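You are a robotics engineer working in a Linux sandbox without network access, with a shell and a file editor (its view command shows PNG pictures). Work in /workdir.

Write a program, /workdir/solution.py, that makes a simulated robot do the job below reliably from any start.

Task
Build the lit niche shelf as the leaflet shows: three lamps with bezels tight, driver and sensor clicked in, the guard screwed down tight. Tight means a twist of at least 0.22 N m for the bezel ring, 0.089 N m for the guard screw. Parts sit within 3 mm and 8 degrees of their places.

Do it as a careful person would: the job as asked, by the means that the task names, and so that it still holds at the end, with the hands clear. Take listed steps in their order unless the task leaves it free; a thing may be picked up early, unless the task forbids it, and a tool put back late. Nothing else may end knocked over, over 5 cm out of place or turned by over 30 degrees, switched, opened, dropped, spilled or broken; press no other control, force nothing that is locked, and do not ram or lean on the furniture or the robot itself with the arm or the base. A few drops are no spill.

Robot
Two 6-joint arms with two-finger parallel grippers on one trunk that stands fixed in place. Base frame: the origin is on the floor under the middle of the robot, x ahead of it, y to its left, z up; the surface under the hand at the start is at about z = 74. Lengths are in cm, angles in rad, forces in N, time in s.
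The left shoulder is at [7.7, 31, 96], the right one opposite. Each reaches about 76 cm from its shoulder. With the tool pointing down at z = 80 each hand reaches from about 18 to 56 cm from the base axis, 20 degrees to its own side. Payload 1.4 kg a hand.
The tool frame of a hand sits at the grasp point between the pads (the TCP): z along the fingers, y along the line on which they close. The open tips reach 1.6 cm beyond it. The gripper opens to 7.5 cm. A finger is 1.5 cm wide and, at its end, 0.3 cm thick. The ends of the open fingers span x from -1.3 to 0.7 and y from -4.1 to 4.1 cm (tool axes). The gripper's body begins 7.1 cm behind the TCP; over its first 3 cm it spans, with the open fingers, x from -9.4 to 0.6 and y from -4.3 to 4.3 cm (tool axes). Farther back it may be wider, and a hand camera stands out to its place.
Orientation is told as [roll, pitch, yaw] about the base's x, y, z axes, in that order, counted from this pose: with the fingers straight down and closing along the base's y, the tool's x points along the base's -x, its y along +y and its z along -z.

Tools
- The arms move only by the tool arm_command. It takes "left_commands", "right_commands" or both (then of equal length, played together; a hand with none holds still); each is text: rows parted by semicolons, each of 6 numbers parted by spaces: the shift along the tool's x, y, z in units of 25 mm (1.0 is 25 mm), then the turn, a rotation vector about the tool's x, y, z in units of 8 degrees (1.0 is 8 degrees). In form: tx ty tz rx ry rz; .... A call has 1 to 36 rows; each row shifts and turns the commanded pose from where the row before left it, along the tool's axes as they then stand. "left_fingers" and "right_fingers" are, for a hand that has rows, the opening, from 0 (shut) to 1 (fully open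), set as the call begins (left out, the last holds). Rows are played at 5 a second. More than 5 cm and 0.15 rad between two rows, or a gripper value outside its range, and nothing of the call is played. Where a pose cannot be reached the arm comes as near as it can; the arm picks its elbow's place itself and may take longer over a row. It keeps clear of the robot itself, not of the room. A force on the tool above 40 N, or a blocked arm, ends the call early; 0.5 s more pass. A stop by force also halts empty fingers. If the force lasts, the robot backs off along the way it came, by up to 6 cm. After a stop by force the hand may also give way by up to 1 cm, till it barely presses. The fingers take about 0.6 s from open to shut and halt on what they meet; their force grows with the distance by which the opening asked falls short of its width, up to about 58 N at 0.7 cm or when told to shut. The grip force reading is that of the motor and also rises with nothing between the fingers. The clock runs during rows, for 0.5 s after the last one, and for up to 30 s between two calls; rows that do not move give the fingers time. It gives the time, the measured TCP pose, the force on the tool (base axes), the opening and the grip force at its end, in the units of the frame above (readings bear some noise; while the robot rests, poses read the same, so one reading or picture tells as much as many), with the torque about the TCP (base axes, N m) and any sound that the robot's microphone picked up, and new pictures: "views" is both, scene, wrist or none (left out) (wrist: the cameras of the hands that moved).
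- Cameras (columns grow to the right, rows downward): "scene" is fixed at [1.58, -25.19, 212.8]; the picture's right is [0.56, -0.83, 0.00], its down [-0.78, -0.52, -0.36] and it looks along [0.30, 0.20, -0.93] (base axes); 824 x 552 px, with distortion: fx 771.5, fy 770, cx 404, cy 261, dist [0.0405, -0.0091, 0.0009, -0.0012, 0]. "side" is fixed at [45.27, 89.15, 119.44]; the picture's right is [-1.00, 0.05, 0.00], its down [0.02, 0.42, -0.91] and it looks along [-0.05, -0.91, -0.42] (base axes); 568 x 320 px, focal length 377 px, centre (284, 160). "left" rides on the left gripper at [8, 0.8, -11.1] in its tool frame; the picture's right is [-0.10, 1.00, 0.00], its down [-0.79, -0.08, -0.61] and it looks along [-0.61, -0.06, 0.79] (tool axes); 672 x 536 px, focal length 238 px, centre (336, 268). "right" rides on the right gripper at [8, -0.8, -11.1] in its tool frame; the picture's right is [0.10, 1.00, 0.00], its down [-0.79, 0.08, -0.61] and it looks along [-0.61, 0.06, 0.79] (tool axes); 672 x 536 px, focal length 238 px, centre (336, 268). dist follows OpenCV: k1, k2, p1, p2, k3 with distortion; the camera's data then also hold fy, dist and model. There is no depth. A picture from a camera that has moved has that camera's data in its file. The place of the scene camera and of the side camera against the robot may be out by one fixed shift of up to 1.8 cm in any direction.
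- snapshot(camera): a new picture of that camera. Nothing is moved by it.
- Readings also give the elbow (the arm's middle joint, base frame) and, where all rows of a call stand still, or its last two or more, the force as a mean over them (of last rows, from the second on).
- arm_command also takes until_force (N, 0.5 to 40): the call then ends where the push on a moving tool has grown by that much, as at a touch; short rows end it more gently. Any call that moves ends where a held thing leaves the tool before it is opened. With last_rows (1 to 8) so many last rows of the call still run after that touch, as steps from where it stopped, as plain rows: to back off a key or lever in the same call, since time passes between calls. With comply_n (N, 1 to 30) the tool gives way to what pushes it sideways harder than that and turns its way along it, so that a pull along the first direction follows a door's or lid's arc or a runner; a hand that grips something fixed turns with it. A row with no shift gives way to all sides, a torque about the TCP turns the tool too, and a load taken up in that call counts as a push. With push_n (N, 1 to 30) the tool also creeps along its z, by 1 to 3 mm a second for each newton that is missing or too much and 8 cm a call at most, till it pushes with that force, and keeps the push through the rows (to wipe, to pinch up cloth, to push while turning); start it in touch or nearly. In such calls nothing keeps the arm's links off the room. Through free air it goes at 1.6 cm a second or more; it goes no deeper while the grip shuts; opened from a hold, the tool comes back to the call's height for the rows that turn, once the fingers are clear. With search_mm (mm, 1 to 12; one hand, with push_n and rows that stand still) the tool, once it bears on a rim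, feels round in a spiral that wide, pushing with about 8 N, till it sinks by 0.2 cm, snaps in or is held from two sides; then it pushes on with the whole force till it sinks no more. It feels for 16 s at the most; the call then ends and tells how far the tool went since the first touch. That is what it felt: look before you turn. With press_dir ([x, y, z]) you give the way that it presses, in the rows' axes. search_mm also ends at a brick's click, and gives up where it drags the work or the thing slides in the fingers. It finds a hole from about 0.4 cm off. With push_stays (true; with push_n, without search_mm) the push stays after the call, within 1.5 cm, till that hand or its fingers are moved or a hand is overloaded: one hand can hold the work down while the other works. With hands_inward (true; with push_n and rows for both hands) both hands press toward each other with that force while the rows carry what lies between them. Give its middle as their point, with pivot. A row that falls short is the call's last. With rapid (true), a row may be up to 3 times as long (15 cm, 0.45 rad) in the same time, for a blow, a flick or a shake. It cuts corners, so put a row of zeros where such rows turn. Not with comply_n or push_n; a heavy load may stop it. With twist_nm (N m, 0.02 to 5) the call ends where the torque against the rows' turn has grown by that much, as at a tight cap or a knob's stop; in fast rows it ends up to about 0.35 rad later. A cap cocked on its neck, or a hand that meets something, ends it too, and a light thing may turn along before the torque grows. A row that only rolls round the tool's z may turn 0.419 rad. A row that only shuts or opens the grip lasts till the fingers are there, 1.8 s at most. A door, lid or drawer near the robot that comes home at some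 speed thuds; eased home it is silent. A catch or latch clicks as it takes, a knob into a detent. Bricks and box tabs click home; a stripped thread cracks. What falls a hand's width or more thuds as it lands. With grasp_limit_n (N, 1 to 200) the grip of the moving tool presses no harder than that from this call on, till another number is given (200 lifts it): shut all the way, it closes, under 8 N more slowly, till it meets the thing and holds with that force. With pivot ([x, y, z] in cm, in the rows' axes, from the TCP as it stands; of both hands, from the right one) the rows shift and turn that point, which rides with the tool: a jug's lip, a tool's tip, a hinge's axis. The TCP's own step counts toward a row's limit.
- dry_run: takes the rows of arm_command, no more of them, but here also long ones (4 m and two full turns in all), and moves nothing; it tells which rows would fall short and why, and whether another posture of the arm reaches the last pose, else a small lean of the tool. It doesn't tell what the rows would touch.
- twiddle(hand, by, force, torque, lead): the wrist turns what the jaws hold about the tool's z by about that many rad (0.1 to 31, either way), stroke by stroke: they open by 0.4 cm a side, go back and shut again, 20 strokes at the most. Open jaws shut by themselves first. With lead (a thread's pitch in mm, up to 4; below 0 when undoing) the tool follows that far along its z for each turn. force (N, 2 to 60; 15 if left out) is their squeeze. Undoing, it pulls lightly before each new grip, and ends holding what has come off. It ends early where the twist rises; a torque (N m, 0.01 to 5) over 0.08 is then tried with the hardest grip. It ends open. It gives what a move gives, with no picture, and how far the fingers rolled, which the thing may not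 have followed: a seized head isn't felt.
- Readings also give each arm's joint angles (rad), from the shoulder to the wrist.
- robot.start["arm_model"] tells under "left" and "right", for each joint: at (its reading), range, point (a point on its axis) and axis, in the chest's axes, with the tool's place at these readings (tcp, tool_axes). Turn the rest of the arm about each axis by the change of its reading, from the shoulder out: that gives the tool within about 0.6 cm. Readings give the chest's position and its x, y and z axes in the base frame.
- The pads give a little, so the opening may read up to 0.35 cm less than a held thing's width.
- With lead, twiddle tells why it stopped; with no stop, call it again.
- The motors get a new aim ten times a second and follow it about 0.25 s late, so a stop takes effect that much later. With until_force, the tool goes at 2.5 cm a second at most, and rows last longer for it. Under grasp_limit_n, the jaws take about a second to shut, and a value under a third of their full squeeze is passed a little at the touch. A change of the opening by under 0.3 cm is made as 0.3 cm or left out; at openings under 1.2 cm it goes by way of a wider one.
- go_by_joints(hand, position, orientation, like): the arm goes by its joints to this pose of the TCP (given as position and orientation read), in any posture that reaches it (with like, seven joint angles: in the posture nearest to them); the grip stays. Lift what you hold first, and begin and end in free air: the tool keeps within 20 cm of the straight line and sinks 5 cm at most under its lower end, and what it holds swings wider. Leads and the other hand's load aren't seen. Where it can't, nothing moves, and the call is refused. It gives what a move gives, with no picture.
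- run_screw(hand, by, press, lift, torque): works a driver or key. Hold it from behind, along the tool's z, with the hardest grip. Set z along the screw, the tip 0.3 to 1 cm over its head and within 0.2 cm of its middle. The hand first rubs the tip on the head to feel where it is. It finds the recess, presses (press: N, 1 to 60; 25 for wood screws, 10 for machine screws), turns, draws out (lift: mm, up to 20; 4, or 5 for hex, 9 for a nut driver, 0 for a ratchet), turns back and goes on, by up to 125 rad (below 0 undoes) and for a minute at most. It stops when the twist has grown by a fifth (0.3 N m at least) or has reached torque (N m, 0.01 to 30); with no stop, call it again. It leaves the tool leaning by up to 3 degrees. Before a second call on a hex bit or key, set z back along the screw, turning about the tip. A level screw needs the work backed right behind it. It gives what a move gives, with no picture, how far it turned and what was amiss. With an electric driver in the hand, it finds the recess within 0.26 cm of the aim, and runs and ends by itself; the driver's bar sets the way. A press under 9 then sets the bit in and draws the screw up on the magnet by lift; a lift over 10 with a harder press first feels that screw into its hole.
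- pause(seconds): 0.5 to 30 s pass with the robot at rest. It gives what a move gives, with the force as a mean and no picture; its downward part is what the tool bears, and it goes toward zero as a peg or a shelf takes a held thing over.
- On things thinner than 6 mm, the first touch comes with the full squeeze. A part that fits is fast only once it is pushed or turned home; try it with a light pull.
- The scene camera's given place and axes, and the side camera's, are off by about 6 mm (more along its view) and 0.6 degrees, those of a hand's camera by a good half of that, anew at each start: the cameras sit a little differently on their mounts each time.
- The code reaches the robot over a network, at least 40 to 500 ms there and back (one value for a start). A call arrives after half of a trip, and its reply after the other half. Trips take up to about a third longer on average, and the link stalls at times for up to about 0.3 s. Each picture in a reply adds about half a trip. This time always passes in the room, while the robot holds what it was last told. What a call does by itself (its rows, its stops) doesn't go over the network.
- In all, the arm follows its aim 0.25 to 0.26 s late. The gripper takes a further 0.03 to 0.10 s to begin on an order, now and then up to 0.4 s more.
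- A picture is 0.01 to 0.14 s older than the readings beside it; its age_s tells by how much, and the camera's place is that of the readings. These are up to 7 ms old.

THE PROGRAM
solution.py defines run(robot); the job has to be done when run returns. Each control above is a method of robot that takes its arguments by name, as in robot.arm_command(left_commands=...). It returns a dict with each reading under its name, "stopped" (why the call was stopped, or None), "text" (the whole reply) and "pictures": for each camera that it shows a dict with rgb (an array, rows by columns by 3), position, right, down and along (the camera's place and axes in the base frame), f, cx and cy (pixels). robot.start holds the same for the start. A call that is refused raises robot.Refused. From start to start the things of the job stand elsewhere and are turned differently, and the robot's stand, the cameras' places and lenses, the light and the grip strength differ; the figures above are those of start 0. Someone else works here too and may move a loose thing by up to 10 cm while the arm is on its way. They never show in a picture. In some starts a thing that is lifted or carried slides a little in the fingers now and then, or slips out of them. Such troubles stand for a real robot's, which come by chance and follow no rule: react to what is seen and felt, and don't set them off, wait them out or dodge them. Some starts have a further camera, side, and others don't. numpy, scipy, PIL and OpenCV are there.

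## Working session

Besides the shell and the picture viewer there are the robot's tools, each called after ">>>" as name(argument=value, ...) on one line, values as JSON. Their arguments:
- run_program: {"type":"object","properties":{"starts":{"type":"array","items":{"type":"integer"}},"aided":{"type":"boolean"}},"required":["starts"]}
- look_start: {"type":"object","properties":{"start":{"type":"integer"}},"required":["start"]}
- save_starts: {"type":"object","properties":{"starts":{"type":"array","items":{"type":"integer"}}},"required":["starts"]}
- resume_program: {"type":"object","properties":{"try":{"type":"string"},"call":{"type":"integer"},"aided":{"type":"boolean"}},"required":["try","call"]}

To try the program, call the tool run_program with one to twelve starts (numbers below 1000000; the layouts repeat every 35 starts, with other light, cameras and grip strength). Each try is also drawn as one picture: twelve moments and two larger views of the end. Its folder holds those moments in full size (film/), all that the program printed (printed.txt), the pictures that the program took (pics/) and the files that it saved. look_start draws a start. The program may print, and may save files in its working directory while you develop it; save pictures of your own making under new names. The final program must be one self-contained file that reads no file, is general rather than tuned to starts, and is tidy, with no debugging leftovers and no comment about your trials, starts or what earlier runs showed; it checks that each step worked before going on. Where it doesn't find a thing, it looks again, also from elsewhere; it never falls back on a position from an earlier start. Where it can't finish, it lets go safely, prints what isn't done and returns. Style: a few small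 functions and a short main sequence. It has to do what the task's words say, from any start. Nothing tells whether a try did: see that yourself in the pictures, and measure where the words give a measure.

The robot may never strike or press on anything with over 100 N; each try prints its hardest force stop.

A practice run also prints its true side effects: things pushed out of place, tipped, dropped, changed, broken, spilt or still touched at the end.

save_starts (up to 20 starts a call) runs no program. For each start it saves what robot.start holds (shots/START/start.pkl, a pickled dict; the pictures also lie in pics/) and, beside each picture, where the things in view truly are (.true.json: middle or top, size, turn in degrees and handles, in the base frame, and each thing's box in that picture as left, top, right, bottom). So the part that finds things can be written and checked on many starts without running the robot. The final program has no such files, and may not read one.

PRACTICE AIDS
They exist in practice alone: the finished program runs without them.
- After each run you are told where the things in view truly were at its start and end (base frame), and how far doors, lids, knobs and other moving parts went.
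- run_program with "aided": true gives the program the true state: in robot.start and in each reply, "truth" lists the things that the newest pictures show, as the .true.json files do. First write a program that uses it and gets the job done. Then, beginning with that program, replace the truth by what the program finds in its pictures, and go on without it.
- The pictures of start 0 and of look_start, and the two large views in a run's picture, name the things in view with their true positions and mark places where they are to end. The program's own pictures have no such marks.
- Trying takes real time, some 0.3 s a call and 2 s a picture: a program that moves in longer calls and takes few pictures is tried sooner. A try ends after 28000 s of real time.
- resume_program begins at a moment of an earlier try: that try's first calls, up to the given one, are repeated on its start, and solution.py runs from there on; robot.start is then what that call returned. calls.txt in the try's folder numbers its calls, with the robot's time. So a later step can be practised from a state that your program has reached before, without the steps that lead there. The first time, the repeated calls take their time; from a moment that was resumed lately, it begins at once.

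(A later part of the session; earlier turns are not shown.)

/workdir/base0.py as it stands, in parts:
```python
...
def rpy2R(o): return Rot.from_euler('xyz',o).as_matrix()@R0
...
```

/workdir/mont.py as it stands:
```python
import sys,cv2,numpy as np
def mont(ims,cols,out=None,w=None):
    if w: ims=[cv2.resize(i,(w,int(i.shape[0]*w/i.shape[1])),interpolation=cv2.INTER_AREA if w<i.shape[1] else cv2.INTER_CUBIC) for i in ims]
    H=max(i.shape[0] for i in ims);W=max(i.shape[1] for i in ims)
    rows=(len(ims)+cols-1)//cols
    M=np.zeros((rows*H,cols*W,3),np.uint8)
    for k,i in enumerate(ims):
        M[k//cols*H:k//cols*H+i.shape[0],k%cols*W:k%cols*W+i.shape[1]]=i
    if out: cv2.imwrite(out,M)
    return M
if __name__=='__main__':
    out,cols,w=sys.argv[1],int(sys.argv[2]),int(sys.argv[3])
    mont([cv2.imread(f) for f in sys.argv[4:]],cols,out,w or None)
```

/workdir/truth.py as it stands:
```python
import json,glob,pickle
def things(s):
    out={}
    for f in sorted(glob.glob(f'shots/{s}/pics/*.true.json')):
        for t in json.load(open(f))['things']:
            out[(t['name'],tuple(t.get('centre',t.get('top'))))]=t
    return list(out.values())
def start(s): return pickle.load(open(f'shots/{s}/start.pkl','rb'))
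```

View /workdir/v/m.png

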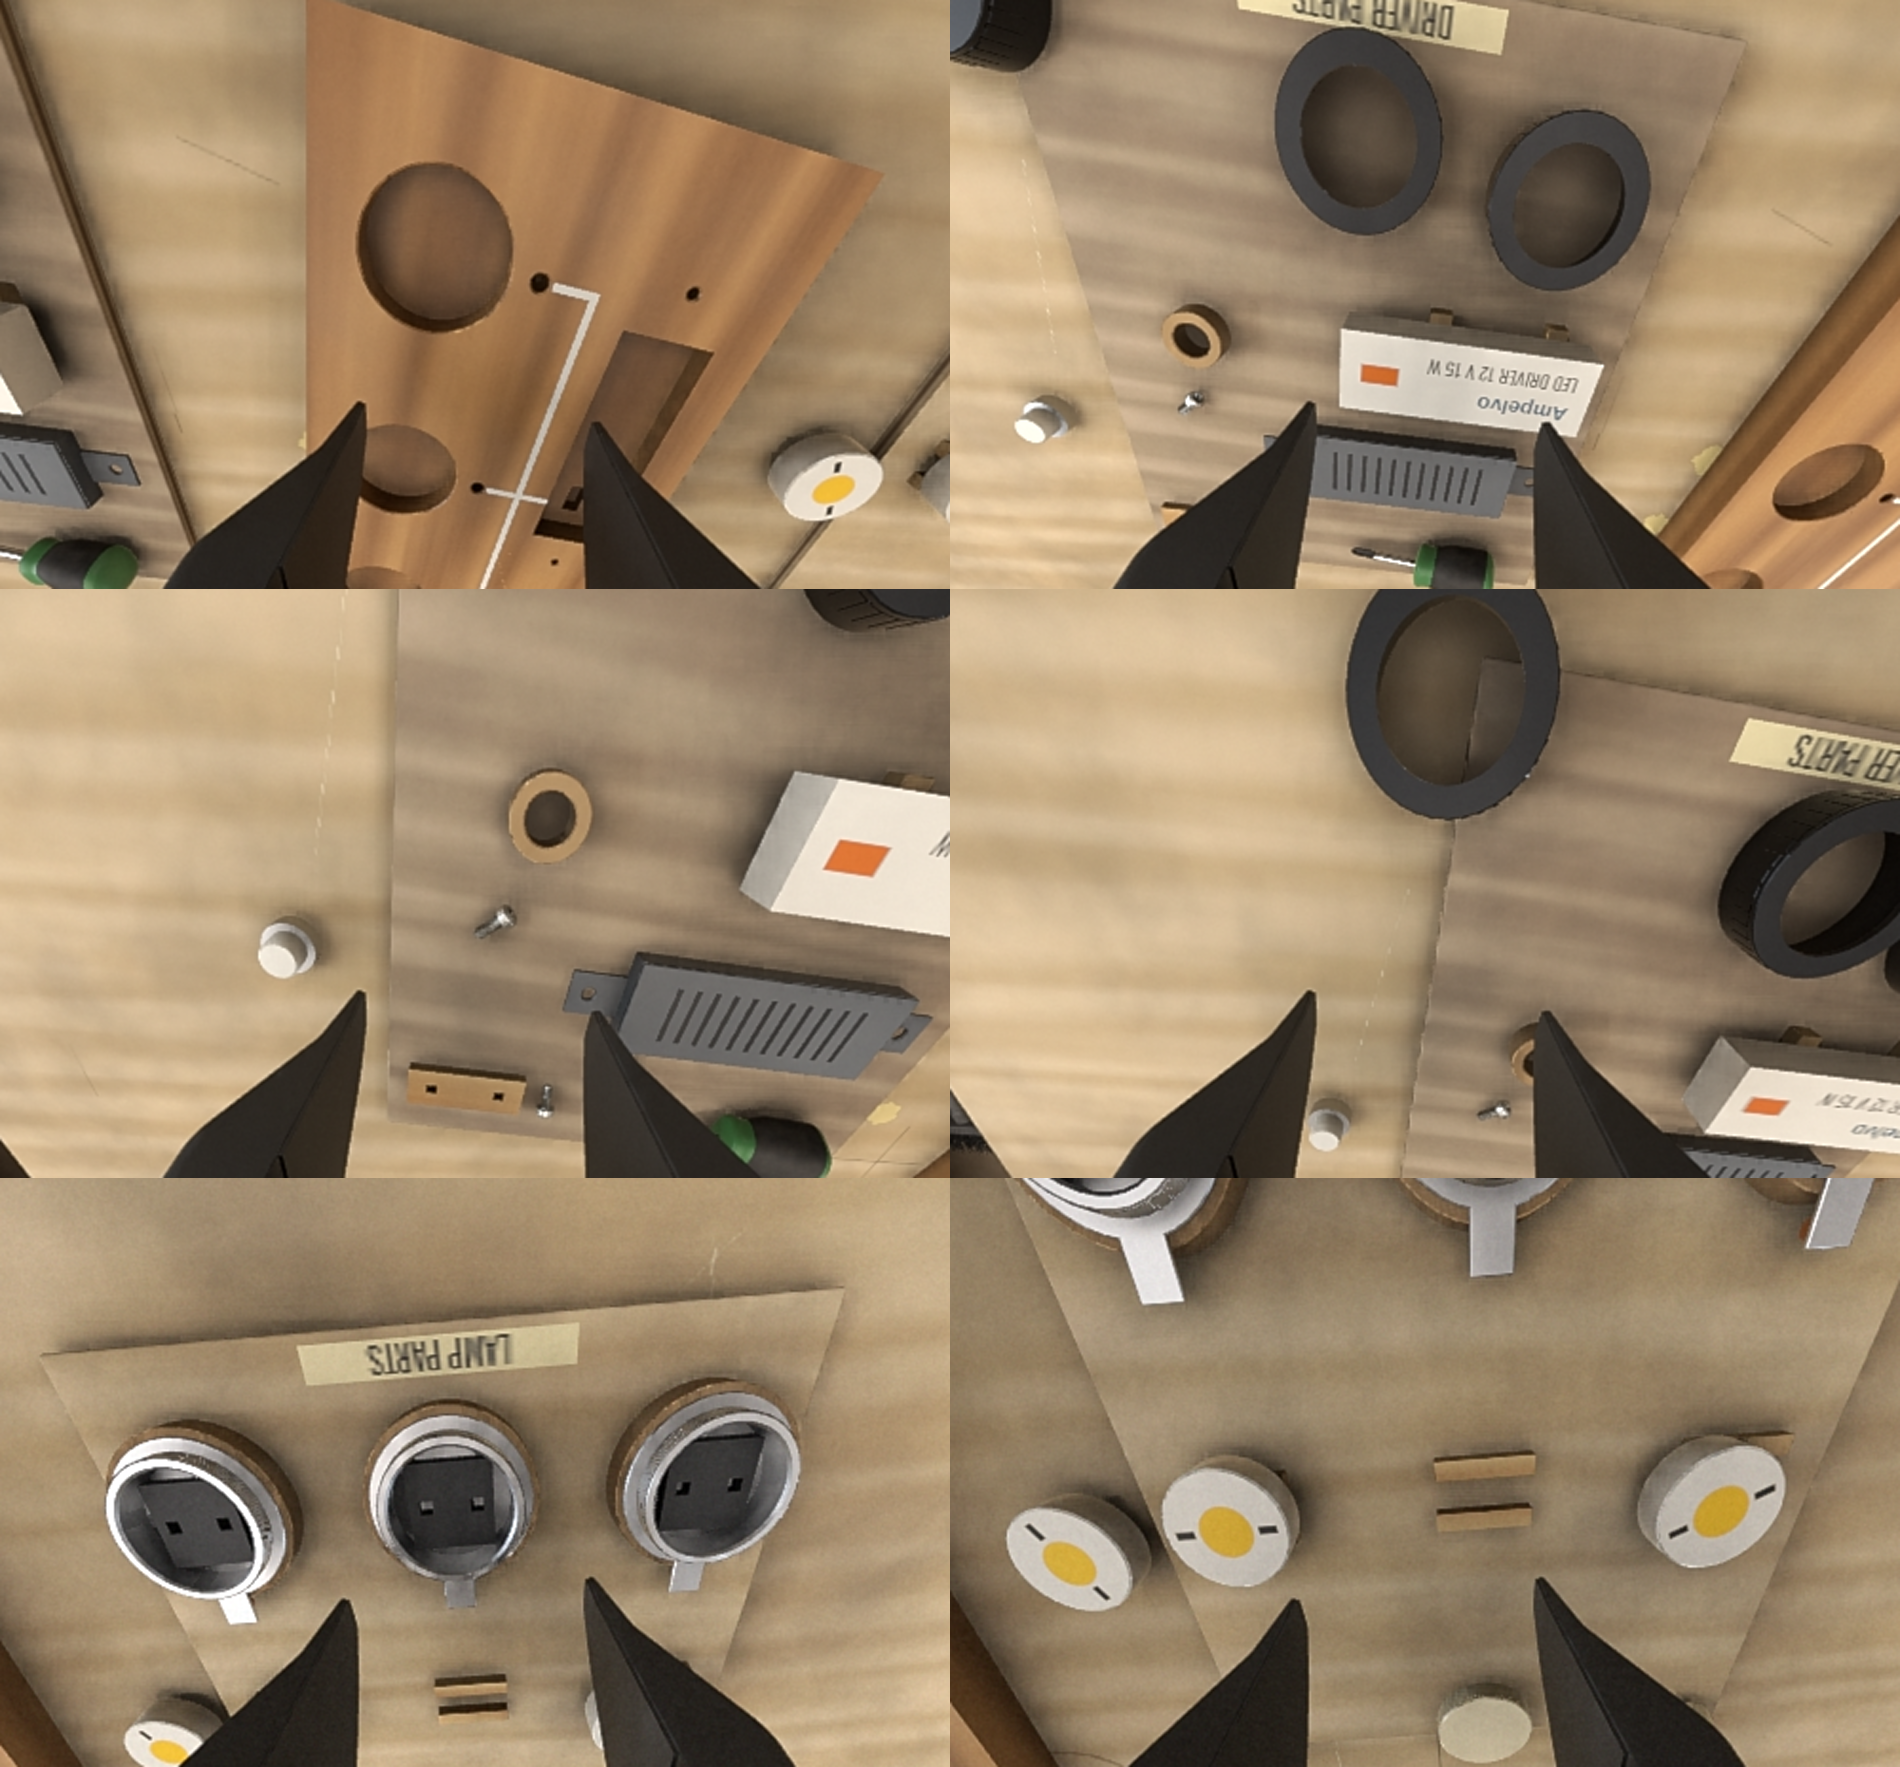

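```bash
cd /workdir; cat > kin0.py <<'E'
import numpy as np, pickle
from scipy.spatial.transform import Rotation as Rot
from base0 import rpy2R,R2rpy
J=[0,1,3,4,5,6]
def rot(a,t):
    K=np.array([[0,-a[2],a[1]],[a[2],0,-a[0]],[-a[1],a[0],0]]);return np.eye(3)+np.sin(t)*K+(1-np.cos(t))*K@K
class Kin:
    def __init__(s,start,side):
        m=start['arm_model'][side];c=np.array(start['chest position'])
        s.q0=np.array(m['at'])[J];s.lim=np.array(m['range'])[J]
        s.pt=np.array(m['point'])[J]+c;s.ax=np.array(m['axis'])[J];s.ax/=np.linalg.norm(s.ax,axis=1)[:,None]
        s.tcp=np.array(m['tcp'])+c;u,_,v=np.linalg.svd(np.array(m['tool_axes']).T);s.R=u@v
    def fk(s,q,full=False):
        R=np.eye(3);t=np.zeros(3);P=[];A=[]
        for p,a,d in zip(s.pt,s.ax,q-s.q0):
            P.append(R@p+t);A.append(R@a);Q=rot(a,d);t=t+R@(p-Q@p);R=R@Q
        if full: return R@s.tcp+t,R@s.R,np.array(P),np.array(A)
        return R@s.tcp+t,R@s.R
E
python3 - <<'E'
from kin0 import *
from truth import start
np.set_printoptions(precision=3,suppress=True,linewidth=150)
log=pickle.load(open('runs/005_start0/log.pkl','rb'))
st=start(0)
for side in ('left','right'):
    K=Kin(st,side)
    print(K.fk(np.array([0,0,np.pi/2,np.pi/2,np.pi/2,0]),True))
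    last=None
    for tag,d in log:
        q=np.array(d[side+'_joint angles'])[J]
        if last is not None and np.allclose(q,last,atol=2e-3):continue
        last=q
        p,R=K.fk(q)
        print(tag,q,p-d[side+'_position'],np.degrees(Rot.from_matrix(R@rpy2R(d[side+'_orientation']).T).as_rotvec()))
for s in range(6):
    st=start(s)
    for side in ('left','right'):
        K=Kin(st,side);p,R,P,A=K.fk(np.array([0,0,np.pi/2,np.pi/2,np.pi/2,0]),True);print(s,side,p,P[0],P[3])
    c=st['pictures']['left'];R=rpy2R(st['left_orientation']);print(c['f'],R.T@(c['position']-st['left_position']),R.T@c['along'],R.T@c['right'],c['rgb'].shape, st['pictures']['scene']['rgb'].shape,st['pictures']['scene']['f'])
E
```

```text
(array([ 28.087,  29.984, 104.366]), array([[-1., -0.,  0.],
       [-0.,  1.,  0.],
       [-0.,  0., -1.]]), array([[  5.99 ,  29.98 ,  91.91 ],
       [  7.99 ,  29.976,  96.   ],
       [  7.985,  29.979, 122.405],
       [ 32.485,  29.977, 128.398],
       [ 36.436,  29.98 , 121.001],
       [ 32.487,  29.978, 117.467]]), array([[ 0.,  0., -1.],
       [-0.,  1.,  0.],
       [-0.,  1.,  0.],
       [-0.,  1.,  0.],
       [ 1.,  0.,  0.],
       [-0., -0.,  1.]]))
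r0 [-0.538  0.093  1.792  1.251  1.583 -0.538] [-0.008  0.006  0.006] [ 0.084 -0.032  0.01 ]
housing [-0.033  0.559  1.805  0.778  1.573 -0.035] [-0.031 -0.014  0.005] [0.016 0.024 0.007]
module [0.038 0.932 1.143 1.061 1.571 0.037] [-0.016 -0.018 -0.018] [0.005 0.076 0.065]
diff [0.014 1.326 0.386 1.412 1.571 0.014] [-0.014 -0.045  0.014] [0.003 0.019 0.007]
leaf [0.255 0.621 1.03  1.018 1.686 0.225] [-0.017  0.015  0.007] [0.001 0.087 0.024]
leaf [0.37  1.045 0.276 1.367 1.738 0.328] [-0.027 -0.031 -0.009] [-0.073  0.143 -0.057]
(array([ 28.096, -30.022, 104.372]), array([[-1.,  0.,  0.],
       [ 0.,  1.,  0.],
       [-0.,  0., -1.]]), array([[  5.99 , -30.02 ,  91.91 ],
       [  7.986, -30.016,  96.   ],
       [  7.988, -30.014, 122.404],
       [ 32.488, -30.019, 128.397],
       [ 36.437, -30.023, 120.996],
       [ 32.489, -30.021, 117.467]]), array([[ 0.,  0.,  1.],
       [ 0.,  1.,  0.],
       [ 0.,  1.,  0.],
       [ 0.,  1., -0.],
       [-1.,  0.,  0.],
       [ 0.,  0., -1.]]))
r0 [0.459 0.572 1.03  1.534 1.567 0.463] [-0.044  0.042  0.036] [ 0.056 -0.019 -0.063]
leaf1 [0.422 0.942 0.422 1.311 1.766 0.379] [ 0.017 -0.034  0.081] [ 0.069 -0.114 -0.033]
leaf2 [0.421 0.988 0.335 1.344 1.766 0.375] [-0.047  0.037 -0.006] [-0.052  0.041  0.056]
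leaf3 [0.222 0.684 0.998 0.979 1.679 0.197] [-0.002  0.035  0.019] [-0.039 -0.041  0.055]
shelf [0.597 0.824 1.101 1.211 1.573 0.6  ] [ 0.02  -0.05   0.017] [ 0.024 -0.05  -0.064]
shelf2 [0.716 0.73  1.494 0.923 1.571 0.719] [-0.01  -0.076 -0.054] [-0.094  0.054  0.051]
shelf3 [0.592 1.105 0.777 1.25  1.573 0.597] [-0.03  -0.054 -0.004] [-0.078 -0.01  -0.009]
guard [0.079 0.674 1.461 1.011 1.578 0.084] [-0.066 -0.003 -0.036] [-0.027  0.1   -0.006]
driver [0.07  0.951 1.08  1.103 1.578 0.075] [-0.017 -0.063  0.004] [-0.089 -0.066 -0.122]
screws [-0.201  1.016  0.984  1.133  1.576 -0.195] [-0.016 -0.028 -0.016] [ 0.016 -0.028 -0.063]
sensor [-0.33   0.71   1.573  0.864  1.576 -0.326] [0.018 0.002 0.002] [ 0.049 -0.016  0.051]
bezel [-0.077  0.197  2.323  0.625  1.573 -0.072] [ 0.001 -0.044  0.015] [ 0.006 -0.028 -0.064]
away [-0.349 -0.298  2.176  1.267  1.576 -0.346] [-0.018 -0.04  -0.009] [-0.04   0.052  0.051]
0 left [ 28.087  29.984 104.366] [ 5.99 29.98 91.91] [ 32.485  29.977 128.398]
0 right [ 28.096 -30.022 104.372] [  5.99 -30.02  91.91] [ 32.488 -30.019 128.397]
238.5 [  8.002   0.754 -11.186] [-0.61 -0.06  0.79] [-0.098  0.995  0.   ] (536, 672, 3) (552, 824, 3) 771.5
1 left [ 28.077  29.974 104.364] [ 5.98 29.97 91.9 ] [ 32.484  29.967 128.395]
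1 right [ 28.08  -30.026 104.357] [  5.98 -30.03  91.9 ] [ 32.483 -30.031 128.384]
238.5 [  8.064   0.77  -11.18 ] [-0.609 -0.059  0.791] [-0.096  0.995 -0.   ] (536, 672, 3) (552, 824, 3) 771.5
2 left [ 28.094  30.014 104.354] [ 5.99 30.01 91.89] [ 32.49   30.002 128.385]
2 right [ 28.086 -29.995 104.355] [  5.99 -29.99  91.89] [ 32.493 -29.991 128.385]
238.5 [  7.995   0.784 -11.163] [-0.608 -0.059  0.792] [-0.097  0.995 -0.001] (536, 672, 3) (552, 824, 3) 771.5
3 left [ 28.079  29.99  104.354] [ 5.98 29.99 91.89] [ 32.484  29.986 128.377]
3 right [ 28.087 -30.008 104.345] [  5.98 -30.01  91.89] [ 32.478 -30.007 128.384]
238.5 [  8.108   0.802 -11.158] [-0.609 -0.06   0.791] [-0.098  0.995  0.001] (536, 672, 3) (552, 824, 3) 771.5
4 left [ 28.098  29.979 104.384] [ 6.   29.98 91.93] [ 32.497  29.983 128.415]
4 right [ 28.101 -30.015 104.388] [  6.   -30.02  91.93] [ 32.499 -30.018 128.419]
238.5 [  8.039   0.772 -11.166] [-0.609 -0.06   0.791] [-0.098  0.995 -0.   ] (536, 672, 3) (552, 824, 3) 721.2
5 left [ 28.097  30.    104.371] [ 6.   30.   91.91] [ 32.501  29.998 128.399]
5 right [ 28.105 -29.995 104.37 ] [  6.   -30.    91.91] [ 32.496 -29.996 128.4  ]
238.5 [  8.016   0.782 -11.143] [-0.609 -0.058  0.791] [-0.095  0.996 -0.   ] (536, 672, 3) (552, 824, 3) 726.9
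```

```bash
cd /workdir; cat > vis0.py <<'E'
import numpy as np, cv2
from scipy.spatial.transform import Rotation as Rot
class Cam:
    def __init__(s,pic):
        s.rgb=pic['rgb'];u,_,v=np.linalg.svd(np.array([pic['right'],pic['down'],pic['along']]).T);s.R=u@v
        s.p=np.array(pic['position'],float);s.f=np.array([pic['f'],pic.get('fy',pic['f'])]);s.c=np.array([pic['cx'],pic['cy']]);s.k=pic.get('dist')
    def project(s,P):
        q=(np.asarray(P)-s.p)@s.R;u=q[...,:2]/np.maximum(q[...,2:],1e-3)
        if s.k is not None:
            k1,k2,p1,p2,k3=s.k;x,y=u[...,0],u[...,1];r=x*x+y*y;g=1+r*(k1+r*(k2+r*k3))
            u=np.stack([x*g+2*p1*x*y+p2*(r+2*x*x),y*g+p1*(r+2*y*y)+2*p2*x*y],-1)
        return u*s.f+s.c-0.5
def rect(cam,c,yaw,w,h,res):
    X,Y=np.meshgrid((np.arange(int(w*res))+.5)/res-w/2,h/2-(np.arange(int(h*res))+.5)/res)
    cs,sn=np.cos(yaw),np.sin(yaw)
    P=np.stack([c[0]+cs*X-sn*Y,c[1]+sn*X+cs*Y,c[2]+0*X],-1)
    u=cam.project(P).astype(np.float32)
    return cv2.remap(cam.rgb,u[...,0],u[...,1],cv2.INTER_CUBIC)
E
python3 - <<'E'
from vis0 import *
from truth import *
from mont import mont
ims=[]
for s in (2,):
    t=[t for t in things(s) if t['name']=='niche shelf'][0]
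    cam=Cam(start(s)['pictures']['scene'])
    im=rect(cam,[*t['centre'][:2],76.8],np.radians(t['yaw']),36,22,30).copy()
    ims.append(im[...,::-1])
log=pickle.load(open('runs/005_start0/log.pkl','rb'))
cam=Cam(log[4][1]['pictures']['right'])
ims.append(rect(cam,[49.8,-0.9,76.8],np.radians(-8),36,22,30)[...,::-1])
mont(ims,1,'v/m.png')
E
```

```text
(no output)
```

View /workdir/v/m.png

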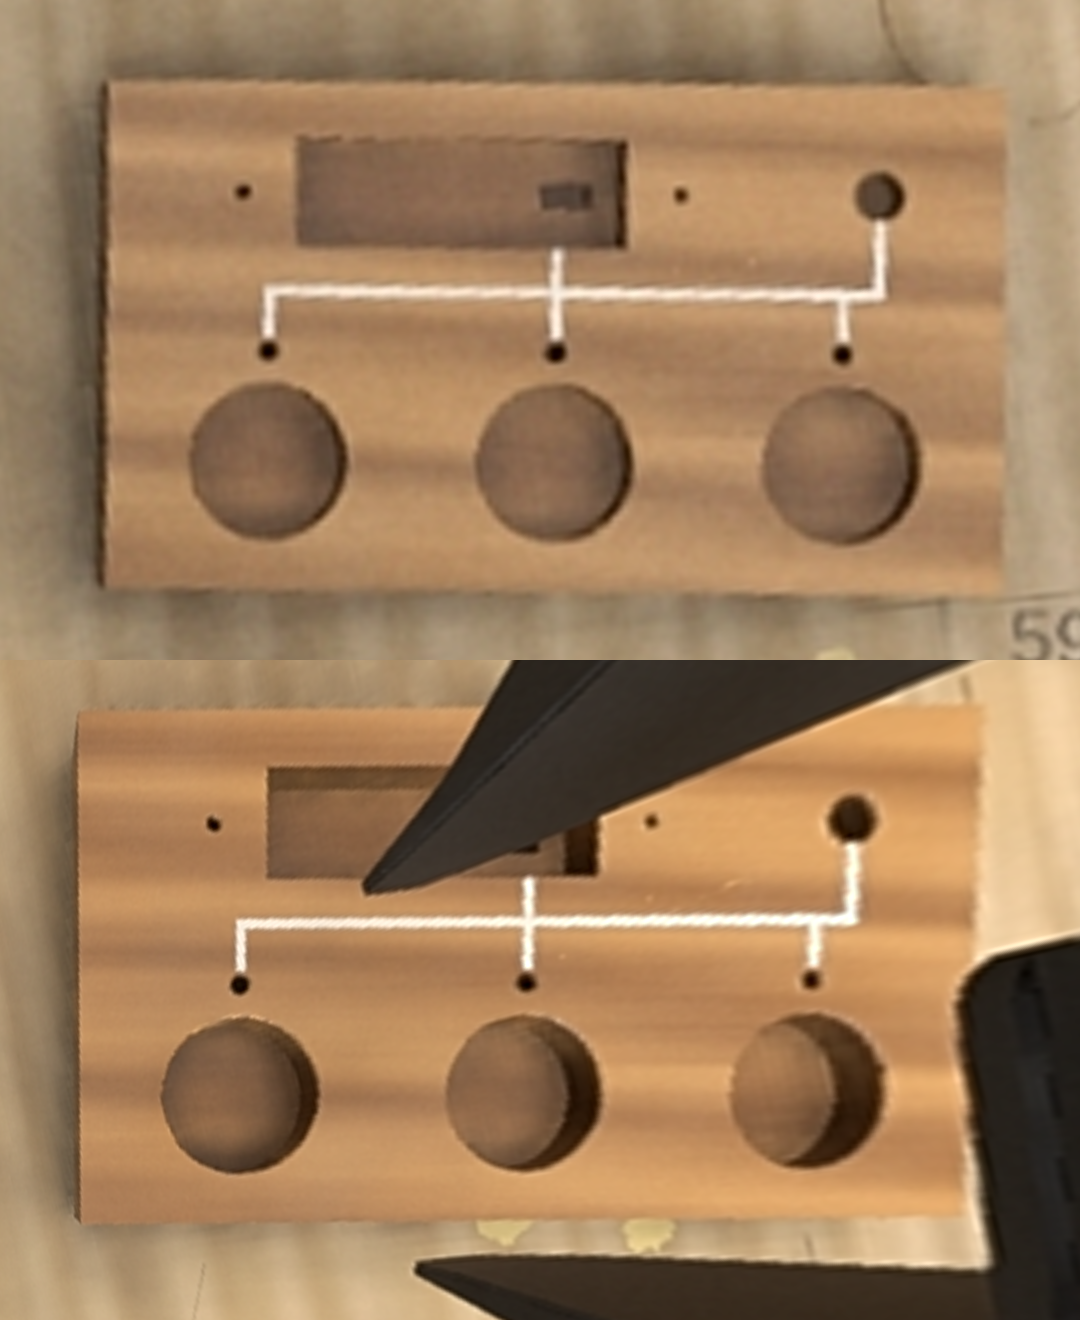

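```bash
cd /workdir; cat > base0.py <<'E'
import numpy as np, cv2, pickle, time
from scipy.spatial.transform import Rotation as Rot
R0=np.diag([-1.,1,-1])
def rpy2R(o): return Rot.from_euler('xyz',o).as_matrix()@R0
def R2rpy(R): return Rot.from_matrix(R@R0).as_euler('xyz')
def rx(a): return np.array([[1,0,0],[0,np.cos(a),-np.sin(a)],[0,np.sin(a),np.cos(a)]])
def ry(a): return np.array([[np.cos(a),0,np.sin(a)],[0,1,0],[-np.sin(a),0,np.cos(a)]])
def rz(a): return np.array([[np.cos(a),-np.sin(a),0],[np.sin(a),np.cos(a),0],[0,0,1]])
SIGN={'left':1,'right':-1}
LO=np.array([-2.58,-1.536,0.035,-1.536,0.035,-2.059]);HI=np.array([2.58,2.059,3.054,1.536,3.107,2.059])
def fk(q,side,full=False):
    s=SIGN[side];R=rz(-s*q[0]);p=np.array([6,30*s,96.])+R@[2,0,0];P=[np.array([6,30*s,92.]),p];A=[np.array([0,0,-s]),R[:,1],R[:,1],R[:,1]]
    R=R@ry(q[1]);p=p+R@[0,0,26.4];P.append(p)
    R=R@ry(q[2]-np.pi/2);p=p+R@[24.5,0,6];P.append(p)
    R=R@ry(q[3]-np.pi/2);p=p+R@[0,0,-7.4];P+=[p,p];A.append(R[:,0]*s)
    R=R@rx(s*(q[4]-np.pi/2));A.append(R[:,2]*s);R=R@rz(s*q[5])@R0
    p=p+R@[4.4,0,16.63]
    return (p,R,np.array(P),np.array(A)) if full else (p,R)
def ik(p,R,side):
    s=SIGN[side];W=p-R@[4.4,0,16.63]-[6,30*s,96.];psi=np.arctan2(W[1],W[0])
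    phi,al,be=Rot.from_matrix(rz(-psi)@R@R0).as_euler('YXZ')
    x,z=np.hypot(W[0],W[1])-2+7.4*np.sin(phi),W[2]+7.4*np.cos(phi)
    a,b=26.4,np.hypot(24.5,6);c=(x*x+z*z-a*a-b*b)/(2*a*b)
    if abs(c)>1: return None
    e=np.arccos(c);q2=np.arctan2(x,z)-np.arctan2(b*np.sin(e),a+b*c);q4=e+np.arctan2(6,24.5)
    return np.array([-s*psi,q2,q4,phi-q2-q4+np.pi,np.pi/2+s*al,s*be])
def ok(p,R,side,m=0.05):
    q=ik(np.array(p,float),R,side);return q is not None and (q>LO+m).all() and (q<HI-m).all() and q[2]>0.4
class Arm:
    def __init__(s,robot,side):
        s.r=robot;s.side=side;s.take(robot.start);s.cp=s.p.copy();s.cR=s.R.copy()
    def take(s,d):
        s.d=d;s.p=np.array(d[s.side+'_position']);s.R=rpy2R(d[s.side+'_orientation'])
        s.F=np.array(d[s.side+'_contact_force']);s.w=d[s.side+'_width'];s.q=np.array(d[s.side+'_joint angles'])[[0,1,3,4,5,6]]
    def rows(s,p,R,step=3.0,ang=0.12,hold=0):
        p=np.array(p,float);rv=Rot.from_matrix(s.cR.T@R).as_rotvec()
        n=max(1,int(np.ceil(max(np.linalg.norm(p-s.cp)/step,np.linalg.norm(rv)/ang))))
        out=[];Rk=s.cR.copy();dR=Rot.from_rotvec(rv/n).as_matrix()
        for k in range(n):
            out.append(np.r_[Rk.T@(p-s.cp)/n/2.5,rv/n/np.radians(8)]);Rk=Rk@dR
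        return out+[np.zeros(6)]*hold
    def play(s,rows,fingers=None,**kw):
        if fingers is not None: kw[s.side+'_fingers']=fingers
        for i in range(0,len(rows),36):
            kw[s.side+'_commands']=';'.join(' '.join('%.5f'%v for v in r) for r in rows[i:i+36])
            d=s.r.arm_command(**kw)
        s.take(d);return d
    def move(s,p,R=None,step=3.0,hold=0,fingers=None,**kw):
        R=s.cR if R is None else R
        d=s.play(s.rows(p,R,step,hold=hold),fingers,**kw)
        s.cp=np.array(p,float);s.cR=R;return d
    def jump(s,p,R):
        d=s.r.go_by_joints(hand=s.side,position=[float(v) for v in p],orientation=[float(v) for v in R2rpy(R)])
        s.cp=np.array(p,float);s.cR=R;s.take(d);return d
E
python3 - <<'E'
from base0 import *
log=pickle.load(open('runs/005_start0/log.pkl','rb'))
for tag,d in log[::4]:
  for side in SIGN:
    q=np.array(d[side+'_joint angles'])[[0,1,3,4,5,6]];p,R=fk(q,side)
    print((p-d[side+'_position']).round(2),(ik(np.array(d[side+'_position']),rpy2R(d[side+'_orientation']),side)-q).round(3))
E
cat base0.py > solution.py; cat >> solution.py <<'E'
def run(robot):
    arms={s:Arm(robot,s) for s in SIGN}
    sh=[t for t in robot.start['truth'] if t['name']=='niche shelf'][0]
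    c=np.array(sh['centre']);rng=np.random.default_rng(1);log=[]
    for s,A in arms.items():
        A.jump([25,38*SIGN[s],94],R0)
    for s,A in arms.items():
        for f in (1,0.6,0.3,0,1):
            d=A.move(A.cp,hold=3,fingers=f,views='wrist');log.append(('fing',s,A.cp,A.cR,d))
        n=0
        while n<24:
            p=np.r_[c[:2]+rng.uniform(-9,9,2),rng.uniform(81,90)]
            tilt=rng.normal(size=2)*(0.25 if n%2 else 0)
            R=rz(rng.uniform(-1.6,1.6)-0.6*SIGN[s])@ry(tilt[0])@rx(tilt[1])@R0
            if not ok(p,R,s): continue
            if n and not all(ok(A.cp+(p-A.cp)*t,A.cR@Rot.from_rotvec(Rot.from_matrix(A.cR.T@R).as_rotvec()*t).as_matrix(),s) for t in np.linspace(0,1,12)): continue
            if n==0:
                A.jump(p,R)
            d=A.move(p,R,hold=1,views='wrist');n+=1
            print(s,(A.p-p).round(2),np.degrees(Rot.from_matrix(A.R@R.T).as_rotvec()).round(2),A.F,d['stopped'])
            log.append(('cal',s,p,R,d))
        A.move(A.cp+[0,0,3])
        A.jump([25,38*SIGN[s],94],R0)
    pickle.dump((sh,log),open('log.pkl','wb'))
E
```

```text
[0.01 0.02 0.01] [ 0.     0.    -0.     0.001 -0.001  0.   ]
[-0.04  0.06  0.04] [-0.001  0.001 -0.    -0.     0.001 -0.002]
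[0.01 0.02 0.01] [ 0.     0.    -0.     0.001 -0.001  0.   ]
[ 0.02 -0.03  0.02] [ 0.001  0.001 -0.001  0.001 -0.    -0.   ]
[0.01 0.03 0.01] [ 0.     0.     0.     0.001 -0.001  0.   ]
[-0.01 -0.04  0.  ] [ 0.     0.002 -0.003  0.002 -0.002 -0.002]
[0.01 0.03 0.01] [ 0.     0.     0.     0.001 -0.001  0.   ]
[-0.01 -0.02 -0.01] [ 0.    -0.    -0.     0.    -0.001  0.001]
[-0.01  0.03  0.01] [ 0.001 -0.001  0.003 -0.003  0.001  0.   ]
[-0.01 -0.02 -0.01] [-0.     0.    -0.001  0.001 -0.001  0.001]
```

>>> run_program(starts=[1,14,16], aided=true)

```text
start 1: the program ran to its end; ended at 178 s after 66 calls; force stops 0; side effects: none; picture: runs/006_start1/film.png
truly, at the start (base frame, cm): niche shelf middle [36.1, 4.7, 75.4], turned -86.0 degrees; lamp housing middle [21.6, 46.4, 76.3], turned -97.0 degrees; light module middle [37.2, 45.0, 76.2], turned -90.0 degrees; diffuser middle [51.9, 46.2, 75.2], turned -177.0 degrees; lamp housing middle [42.6, 26.8, 76.2], turned 95.0 degrees; light module middle [53.2, 36.5, 75.2], turned -42.0 degrees; diffuser middle [45.2, 36.0, 75.5], turned -90.0 degrees; lamp housing middle [27.5, 27.0, 76.2], turned -90.0 degrees; light module middle [34.8, 26.6, 76.1], turned -15.0 degrees; diffuser middle [62.3, 27.9, 74.6], turned 95.0 degrees; driver guard middle [41.1, -22.8, 75.5], turned -90.0 degrees; bezel ring middle [26.0, -17.0, 76.0], turned -90.0 degrees; bezel ring middle [50.6, -10.4, 75.6], turned 85.0 degrees; bezel ring middle [21.5, -39.2, 75.7], turned 128.0 degrees; plug-in driver middle [34.0, -20.8, 76.6], turned -90.0 degrees; touch sensor middle [24.3, -25.0, 76.0], turned -169.0 degrees
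truly, at the end (base frame, cm): niche shelf middle [36.1, 4.7, 75.4], turned -86.0 degrees; lamp housing middle [21.6, 46.4, 76.3], turned -97.0 degrees; light module middle [37.2, 45.0, 76.2], turned -90.0 degrees; diffuser middle [51.9, 46.2, 75.2], turned -177.0 degrees; lamp housing middle [42.6, 26.8, 76.2], turned 95.0 degrees; light module middle [53.2, 36.5, 75.2], turned -42.0 degrees; diffuser middle [45.2, 36.0, 75.5], turned -90.0 degrees; lamp housing middle [27.5, 27.0, 76.2], turned -90.0 degrees; light module middle [34.8, 26.6, 76.1], turned -15.0 degrees; diffuser middle [62.3, 27.9, 74.6], turned 95.0 degrees; driver guard middle [41.1, -22.8, 75.5], turned -90.0 degrees; bezel ring middle [26.0, -17.0, 76.0], turned -90.0 degrees; bezel ring middle [50.6, -10.4, 75.6], turned 85.0 degrees; bezel ring middle [21.5, -39.2, 75.7], turned 128.0 degrees; plug-in driver middle [34.0, -20.8, 76.6], turned -90.0 degrees; touch sensor middle [24.3, -25.0, 76.0], turned -169.0 degrees
[-0.18  0.14 -0.35] [ 2.7 -2.5  0.4] None
left [-0.17 -0.07  0.13] [-0.22 -0.04  0.26] [-1.7  0.1  0.7] None
left [0.07 0.16 0.16] [-0.06 -0.36  0.18] [-1.   1.9 -0.2] None
left [ 0.11 -0.12 -0.08] [-0.1   0.14 -0.06] [ 0.9 -0.8  0.6] None
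left [-0.17 -0.02  0.13] [-0.29 -0.11  0.05] [-1.1  0.8  0. ] None
left [-0.    0.09 -0.07] [-0.18  0.02  0.14] [1.4 0.1 0. ] None
left [ 0.12 -0.01  0.09] [-0.27 -0.38  0.35] [ 7.5 -6.5  0.7] None
left [-0.06 -0.14  0.02] [ 0.14 -0.17  0.18] [ 0.5 -1.2 -0.4] None
left [0.05 0.09 0.07] [ 0.01 -0.31  0.03] [ 3.4 -3.3 -0.4] None
left [-0.19  0.24 -0.37] [ 0.34  0.32 -0.07] [-5.4  0.3 -0.7] None
left [-0.02  0.11 -0.16] [0.02 0.11 0.31] [ 4.5 -3.1 -1.1] None
left [ 0.01 -0.16 -0.12] [-0.12 -0.08 -0.16] [ 1.1 -1.4 -0.2] None
left [-0.03 -0.02  0.16] [-0.32 -0.24  0.  ] [ 1.4 -1.2  0.6] None
left [ 0.09  0.04 -0.1 ] [-0.23  0.14 -0.28] [ 1.4 -0.4  0.3] None
right [-0.15  0.15  0.14] [0.33 0.02 0.21] [-1.7 -1.8  0.1] None
right [ 0.03 -0.04  0.13] [0.21 0.26 0.16] [-1.6 -2.2 -0.7] None
right [-0.06 -0.29 -0.46] [-0.57  0.32 -0.17] [1.2 2.9 0.1] None
right [-0.06 -0.05 -0.23] [-0.09  0.2   0.37] [-1.5 -2.2 -0.8] None
right [-0.19 -0.36 -0.29] [-0.68  0.16  0.4 ] [-2.1 -1.6 -1. ] None
right [-0.13  0.06 -0.17] [-0.22  0.43  0.38] [-6.  -4.1 -2.3] None
right [0.08 0.04 0.25] [ 0.11 -0.48  0.01] [-4.4 -2.5  0.2] None
right [0.04 0.03 0.34] [0.25 0.1  0.19] [-4. -6. -1.] None
right [ 0.03 -0.04 -0.28] [-0.3  -0.06 -0.06] [ 1.   1.3 -0.5] None
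right [-0.01 -0.06 -0.36] [-0.31  0.41  0.17] [ 1.7 -0.3  0.1] None
right [-0.08  0.08 -0.19] [-0.36  0.07 -0.25] [ 1.2  2.2 -0.3] None
right [0.03 0.12 0.23] [ 0.12 -0.21 -0.04] [-2.1 -1.1 -0.9] None
right [-0.02  0.09  0.07] [-0.   -0.49 -0.2 ] [ 4.1  3.1 -0.8] None
right [ 0.06  0.04 -0.19] [ 0.03  0.14 -0.17] [ 1.   1.  -0.3] None
right [0.03 0.08 0.22] [-0.08 -0.49 -0.21] [-2.2 -1.6  0.4] None
right [ 0.16 -0.05 -0.25] [-0.09 -0.11 -0.04] [ 2.5  1.1 -0.7] None
right [ 0.11 -0.09 -0.26] [-0.69 -0.15 -0.37] [ 0.3  1.8 -1.1] None
right [-0.05  0.18  0.24] [ 0.03 -0.22  0.31] [-2.9 -2.3  0.2] None
right [-0.09 -0.18 -0.16] [-0.57  0.04 -0.11] [-8.  -3.4 -0.9] None
right [-0.08  0.03 -0.13] [-0.09  0.14 -0.2 ] [ 4.1  4.7 -1. ] None
right [0.2  0.01 0.13] [ 0.17 -0.67 -0.24] [-0.1 -1.6  0.3] None
right [-0.07  0.03 -0.21] [-0.55 -0.3  -0.16] [-1.2 -0.3 -0.8] None
right [-0.09  0.12 -0.15] [ 0.19 -0.12  0.23] [0.9 2.8 0.3] None
right [-0.16  0.08 -0.34] [-0.69 -0.19 -0.17] [-0.2  0.  -1. ] None

start 14: the program ran to its end; ended at 186 s after 66 calls; force stops 0; side effects: none; picture: runs/006_start14/film.png
truly, at the start (base frame, cm): niche shelf middle [42.4, 3.4, 75.4], turned -90.0 degrees; lamp housing middle [26.2, 47.5, 76.1], turned -34.0 degrees; light module middle [44.2, 48.0, 76.1], turned -160.0 degrees; diffuser middle [51.6, 47.4, 75.5], turned -7.0 degrees; lamp housing middle [32.5, 36.0, 76.2], turned -90.0 degrees; light module middle [46.5, 38.1, 76.1], turned -175.0 degrees; diffuser middle [55.4, 39.5, 75.5], turned -3.0 degrees; lamp housing middle [32.5, 27.0, 76.2], turned -90.0 degrees; light module middle [40.2, 23.0, 75.9], turned -177.0 degrees; diffuser middle [55.0, 26.9, 75.5], turned 99.0 degrees; driver guard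 middle [46.1, -22.8, 75.5], turned -90.0 degrees; bezel ring middle [31.0, -17.0, 76.0], turned -90.0 degrees; bezel ring middle [31.0, -26.0, 76.0], turned -90.0 degrees; bezel ring middle [30.7, -39.3, 75.9], turned -90.0 degrees; plug-in driver middle [39.0, -20.8, 76.6], turned -90.0 degrees; touch sensor middle [43.7, -36.4, 76.0], turned -37.0 degrees
truly, at the end (base frame, cm): niche shelf middle [42.4, 3.4, 75.4], turned -90.0 degrees; lamp housing middle [26.2, 47.5, 76.1], turned -34.0 degrees; light module middle [44.2, 48.0, 76.1], turned -160.0 degrees; diffuser middle [51.6, 47.4, 75.5], turned -7.0 degrees; lamp housing middle [32.5, 36.0, 76.2], turned -90.0 degrees; light module middle [46.5, 38.1, 76.1], turned -175.0 degrees; diffuser middle [55.4, 39.5, 75.5], turned -3.0 degrees; lamp housing middle [32.5, 27.0, 76.2], turned -90.0 degrees; light module middle [40.2, 23.0, 75.9], turned -177.0 degrees; diffuser middle [55.0, 26.9, 75.5], turned 99.0 degrees; driver guard middle [46.1, -22.8, 75.5], turned -90.0 degrees; bezel ring middle [31.0, -17.0, 76.0], turned -90.0 degrees; bezel ring middle [31.0, -26.0, 76.0], turned -90.0 degrees; bezel ring middle [30.7, -39.3, 75.9], turned -90.0 degrees; plug-in driver middle [39.0, -20.8, 76.6], turned -90.0 degrees; touch sensor middle [43.7, -36.4, 76.0], turned -37.0 degrees
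.07  0.2 ] [-1.9  0.9 -0.4] None
left [-0.    0.09  0.11] [-0.05 -0.27 -0.22] [-0.3 -0.7  0.3] None
left [ 0.06  0.09 -0.  ] [-0.02  0.18  0.19] [ 4.4 -3.5  0.3] None
left [ 0.04 -0.03 -0.18] [0.22 0.27 0.04] [ 1.2 -1.7 -0.7] None
left [-0.01  0.06 -0.2 ] [ 0.22  0.23 -0.03] [ 1.8 -1.4 -0.3] None
left [ 0.06  0.13 -0.19] [-0.04  0.26  0.2 ] [ 5.6 -3.6  0.1] None
left [-0.1  -0.01  0.16] [-0.39  0.11  0.  ] [-4.7  1.3  1.2] None
left [ 0.05 -0.02  0.16] [-0.36 -0.33  0.09] [-0.6  0.5 -0.1] None
left [ 0.02  0.07 -0.  ] [-0.63  0.14  0.08] [ 7.5 -5.3  0.4] None
left [ 0.1   0.09 -0.08] [-0.48  0.59 -0.06] [ 3.6 -4.4 -1. ] None
left [ 0.1  -0.01  0.08] [-0.47 -0.14  0.09] [-2.2  1.9 -0.3] None
left [-0.    0.11 -0.28] [-0.25  0.27  0.12] [-5.3  1.9  0.4] None
left [-0.01  0.   -0.21] [-0.44  0.63  0.61] [ 0.7  0.5 -0.1] None
left [ 0.04 -0.07  0.25] [-0.62 -0.15  0.1 ] [ 1.  -1.4  0.3] None
right [-0.07  0.15  0.19] [ 0.34 -0.24  0.31] [-0.9 -1.2 -1. ] None
right [ 0.08 -0.02 -0.1 ] [ 0.03  0.14 -0.17] [-1.6 -2.5 -0.8] None
right [-0.12 -0.04  0.25] [-0.05 -0.2   0.59] [-1.4 -1.2 -0.3] None
right [-0.01  0.   -0.23] [-0.03  0.59 -0.09] [1.3 1.3 0.6] None
right [0.12 0.05 0.25] [ 0.07 -0.09 -0.12] [-1.  -1.6  0.6] None
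right [-0.08 -0.   -0.3 ] [-0.38  0.24  0.01] [0.2 0.1 1.1] None
right [-0.14  0.12 -0.18] [0.06 0.1  0.18] [-5.5 -5.1  0. ] None
right [ 0.02 -0.03 -0.32] [0.13 0.35 0.17] [2.1 1.2 0.1] None
right [-0.01 -0.05 -0.22] [-0.22  0.33 -0.33] [-1.8 -0.8 -0.6] None
right [0.11 0.22 0.22] [ 0.37 -0.26  0.04] [-0.2  0.4  1.2] None
right [-0.07  0.07 -0.18] [-0.43  0.04  0.04] [ 0.3  0.5 -0.6] None
right [ 0.04 -0.06 -0.35] [-0.27  0.37 -0.33] [1.1 1.7 0.6] None
right [-0.09  0.21 -0.11] [-0.25  0.33 -0.11] [ 1.7  1.6 -0.2] None
right [-0.03 -0.05 -0.18] [-0.2   0.43  0.3 ] [2.6 1.9 0.3] None
right [-0.13 -0.05  0.07] [-0.23 -0.17  0.48] [-1.5 -1.  -0.2] None
right [-0.03 -0.08  0.07] [-0.13 -0.01 -0.39] [ 0.3  0.6 -0.1] None
right [-0.09 -0.07 -0.21] [-0.01  0.4  -0.19] [2.7 0.8 0.1] None
right [-0.1  -0.01  0.15] [ 0.14  0.08 -0.33] [-1.8 -2.2  0. ] None
right [-0.13  0.07 -0.2 ] [-0.23  0.33 -0.04] [-6.9 -5.1 -0.5] None
right [ 0.   -0.14 -0.15] [-0.32  0.2   0.05] [2.6 0.8 0.5] None
right [-0.19  0.01 -0.24] [-0.14  0.57  0.4 ] [ 2.2  1.1 -0.4] None
right [-0.09 -0.04 -0.06] [ 0.15  0.51 -0.27] [-3.1 -5.  -0.7] None
right [-0.05  0.11 -0.06] [-0.32  0.48  0.23] [ 1.3  1.5 -0.8] None
right [ 0.12 -0.03 -0.18] [-0.12  0.43 -0.6 ] [ 0.8  1.5 -0.9] None

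start 16: the program ran to its end; ended at 169 s after 66 calls; force stops 0; side effects: none; picture: runs/006_start16/film.png
truly, at the start (base frame, cm): niche shelf middle [33.7, 4.5, 75.4], turned -88.0 degrees; lamp housing middle [27.3, 47.6, 76.2], turned -90.0 degrees; light module middle [38.0, 45.5, 76.1], turned 177.0 degrees; diffuser middle [52.2, 43.3, 75.1], turned -137.0 degrees; lamp housing middle [27.3, 38.7, 76.2], turned -90.0 degrees; light module middle [37.1, 38.7, 76.2], turned -90.0 degrees; diffuser middle [45.1, 38.7, 75.5], turned -90.0 degrees; lamp housing middle [27.4, 29.7, 76.2], turned -90.0 degrees; light module middle [37.1, 29.7, 76.2], turned -90.0 degrees; diffuser middle [49.3, 26.3, 75.2], turned -125.0 degrees; driver guard middle [41.2, -25.5, 75.5], turned -89.0 degrees; bezel ring middle [26.0, -17.0, 76.0], turned -90.0 degrees; bezel ring middle [26.0, -26.0, 76.0], turned -90.0 degrees; bezel ring middle [27.9, -34.4, 76.0], turned -167.0 degrees; plug-in driver middle [34.0, -20.8, 76.6], turned -90.0 degrees; touch sensor middle [41.3, -37.6, 76.0], turned -137.0 degrees
truly, at the end (base frame, cm): niche shelf middle [33.7, 4.5, 75.4], turned -88.0 degrees; lamp housing middle [27.3, 47.6, 76.2], turned -90.0 degrees; light module middle [38.0, 45.5, 76.1], turned 177.0 degrees; diffuser middle [52.2, 43.3, 75.1], turned -137.0 degrees; lamp housing middle [27.3, 38.7, 76.2], turned -90.0 degrees; light module middle [37.1, 38.7, 76.2], turned -90.0 degrees; diffuser middle [45.1, 38.7, 75.5], turned -90.0 degrees; lamp housing middle [27.4, 29.7, 76.2], turned -90.0 degrees; light module middle [37.1, 29.7, 76.2], turned -90.0 degrees; diffuser middle [49.3, 26.3, 75.2], turned -125.0 degrees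; driver guard middle [41.2, -25.5, 75.5], turned -89.0 degrees; bezel ring middle [26.0, -17.0, 76.0], turned -90.0 degrees; bezel ring middle [26.0, -26.0, 76.0], turned -90.0 degrees; bezel ring middle [27.9, -34.4, 76.0], turned -167.0 degrees; plug-in driver middle [34.0, -20.8, 76.6], turned -90.0 degrees; touch sensor middle [41.3, -37.6, 76.0], turned -137.0 degrees
1] [ 0.13  0.26 -0.29] [ 0.  -0.4 -1.9] None
left [-0.12 -0.23  0.06] [-0.27 -0.05  0.32] [-1.   1.5 -0.3] None
left [ 0.11  0.11 -0.04] [-0.1  -0.24 -0.05] [ 0.5 -0.1  0.3] None
left [ 0.01 -0.1  -0.23] [-0.02  0.22 -0.17] [ 1.4 -0.8  0.2] None
left [-0.04 -0.16  0.1 ] [-0.63 -0.17  0.05] [-4.1  3.2 -0.4] None
left [ 0.1  -0.02  0.23] [-0.32 -0.13 -0.  ] [ 7.6 -6.   0.4] None
left [0.23 0.17 0.11] [-0.18 -0.45  0.35] [-3.4  3.9  0.9] None
left [-0.2  -0.04 -0.24] [0.34 0.06 0.46] [ 2.  -1.9  0. ] None
left [ 0.04 -0.03  0.23] [-0.1  -0.27  0.32] [-3.4  5.5  0.2] None
left [-0.15  0.08 -0.28] [0.06 0.37 0.21] [ 0.4 -0.6 -0.8] None
left [ 0.05 -0.02 -0.13] [-0.22  0.05  0.31] [-0.3 -0.7  0.9] None
left [ 0.03 -0.06 -0.18] [-0.02  0.19 -0.07] [ 3.3 -3.5 -0.3] None
left [0.09 0.   0.16] [-0.18 -0.83 -0.17] [-2.4  1.6 -0.4] None
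left [ 0.07  0.1  -0.13] [0.11 0.2  0.04] [ 0.8 -0.9 -0.2] None
right [-0.09  0.18  0.13] [ 0.33 -0.19 -0.02] [-1.1 -0.7  0. ] None
right [-0.07  0.03 -0.08] [ 0.04 -0.17  0.1 ] [ 0.5 -0.1  0.5] None
right [ 0.02  0.11 -0.16] [0.06 0.28 0.41] [1.9 2.  0.2] None
right [0.06 0.04 0.15] [ 0.07  0.04 -0.26] [-1.  -2.9  0.3] None
right [-0.03  0.14  0.15] [ 0.03 -0.2   0.17] [-5.6 -9.3 -1.1] None
right [-0.22 -0.07 -0.4 ] [-0.17  0.44 -0.21] [1.2 2.1 1.1] None
right [-0.02 -0.07 -0.19] [-0.3   0.05  0.18] [ 0.1  2.  -0.2] None
right [ 0.18 -0.12  0.12] [ 0.34 -0.   -0.33] [-1.4 -1.3  0.2] None
right [ 0.   -0.09  0.02] [-0.09 -0.21 -0.41] [-0.7 -2.  -0.7] None
right [-0.1  -0.02  0.26] [0.49 0.05 0.39] [ 2.  -1.  -0.2] None
right [ 0.09 -0.03 -0.32] [-0.16  0.38 -0.23] [ 0.5  0.4 -1.4] None
right [-0.05 -0.08 -0.21] [-0.06  0.15  0.03] [ 1.1  1.8 -0.4] None
right [-0.06 -0.01 -0.17] [ 0.    0.   -0.25] [ 5.1  4.4 -0.5] None
right [ 0.01 -0.15  0.05] [ 0.29 -0.27  0.11] [ 0.   0.4 -0.2] None
right [-0.02 -0.11  0.12] [-0.07 -0.59 -0.2 ] [-2.3 -0.6 -0.2] None
right [ 0.03 -0.08 -0.22] [-0.07  0.02 -0.29] [ 0.6  1.  -0.6] None
right [-0.05  0.    0.21] [-0.   -0.41 -0.1 ] [-2.7 -1.9 -0.4] None
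right [ 0.13  0.01 -0.26] [-0.25  0.06 -0.05] [5.7 4.9 0.7] None
right [ 0.1  -0.13 -0.27] [-0.46 -0.23 -0.31] [2.2 2.  0. ] None
right [0.04 0.12 0.11] [ 0.15 -0.36  0.18] [-3.6 -4.2 -0.4] None
right [-0.1  -0.05 -0.28] [-0.48  0.11 -0.22] [ 2.6 -0.1  1. ] None
right [-0.07 -0.1  -0.2 ] [-0.08  0.25 -0.43] [1.  1.5 0. ] None
right [0.03 0.07 0.09] [ 0.21 -0.38 -0.23] [4.9 9.5 1. ] None
right [-0.16 -0.04 -0.45] [-0.27 -0.08 -0.2 ] [ 1.2  2.2 -0.5] None
```

```bash
cd /workdir; python3 - <<'E'
import pickle,cv2,numpy as np
from mont import mont
sh,log=pickle.load(open('runs/006_start1/log.pkl','rb'))
ims=[]
for tag,s,p,R,d in log:
    if tag=='fing':
        print(s,d[s+'_width'],d[s+'_grasp_force'])
        im=d['pictures'][s]['rgb'][200:400,140:550,::-1]
        im=(255*(im/255.)**0.6).astype(np.uint8)
        ims.append(cv2.resize(im,None,fx=2,fy=2,interpolation=cv2.INTER_CUBIC))
mont([ims[i] for i in (0,5,2,7,3,8)],2,'v/m.png')
E
```

```text
left 7.5 0.0
left 4.49 0.1
left 2.31 0.1
left 0.0 41.1
left 7.5 0.1
right 7.5 0.2
right 4.49 0.1
right 2.31 0.0
right 0.0 41.0
right 7.5 0.0
```

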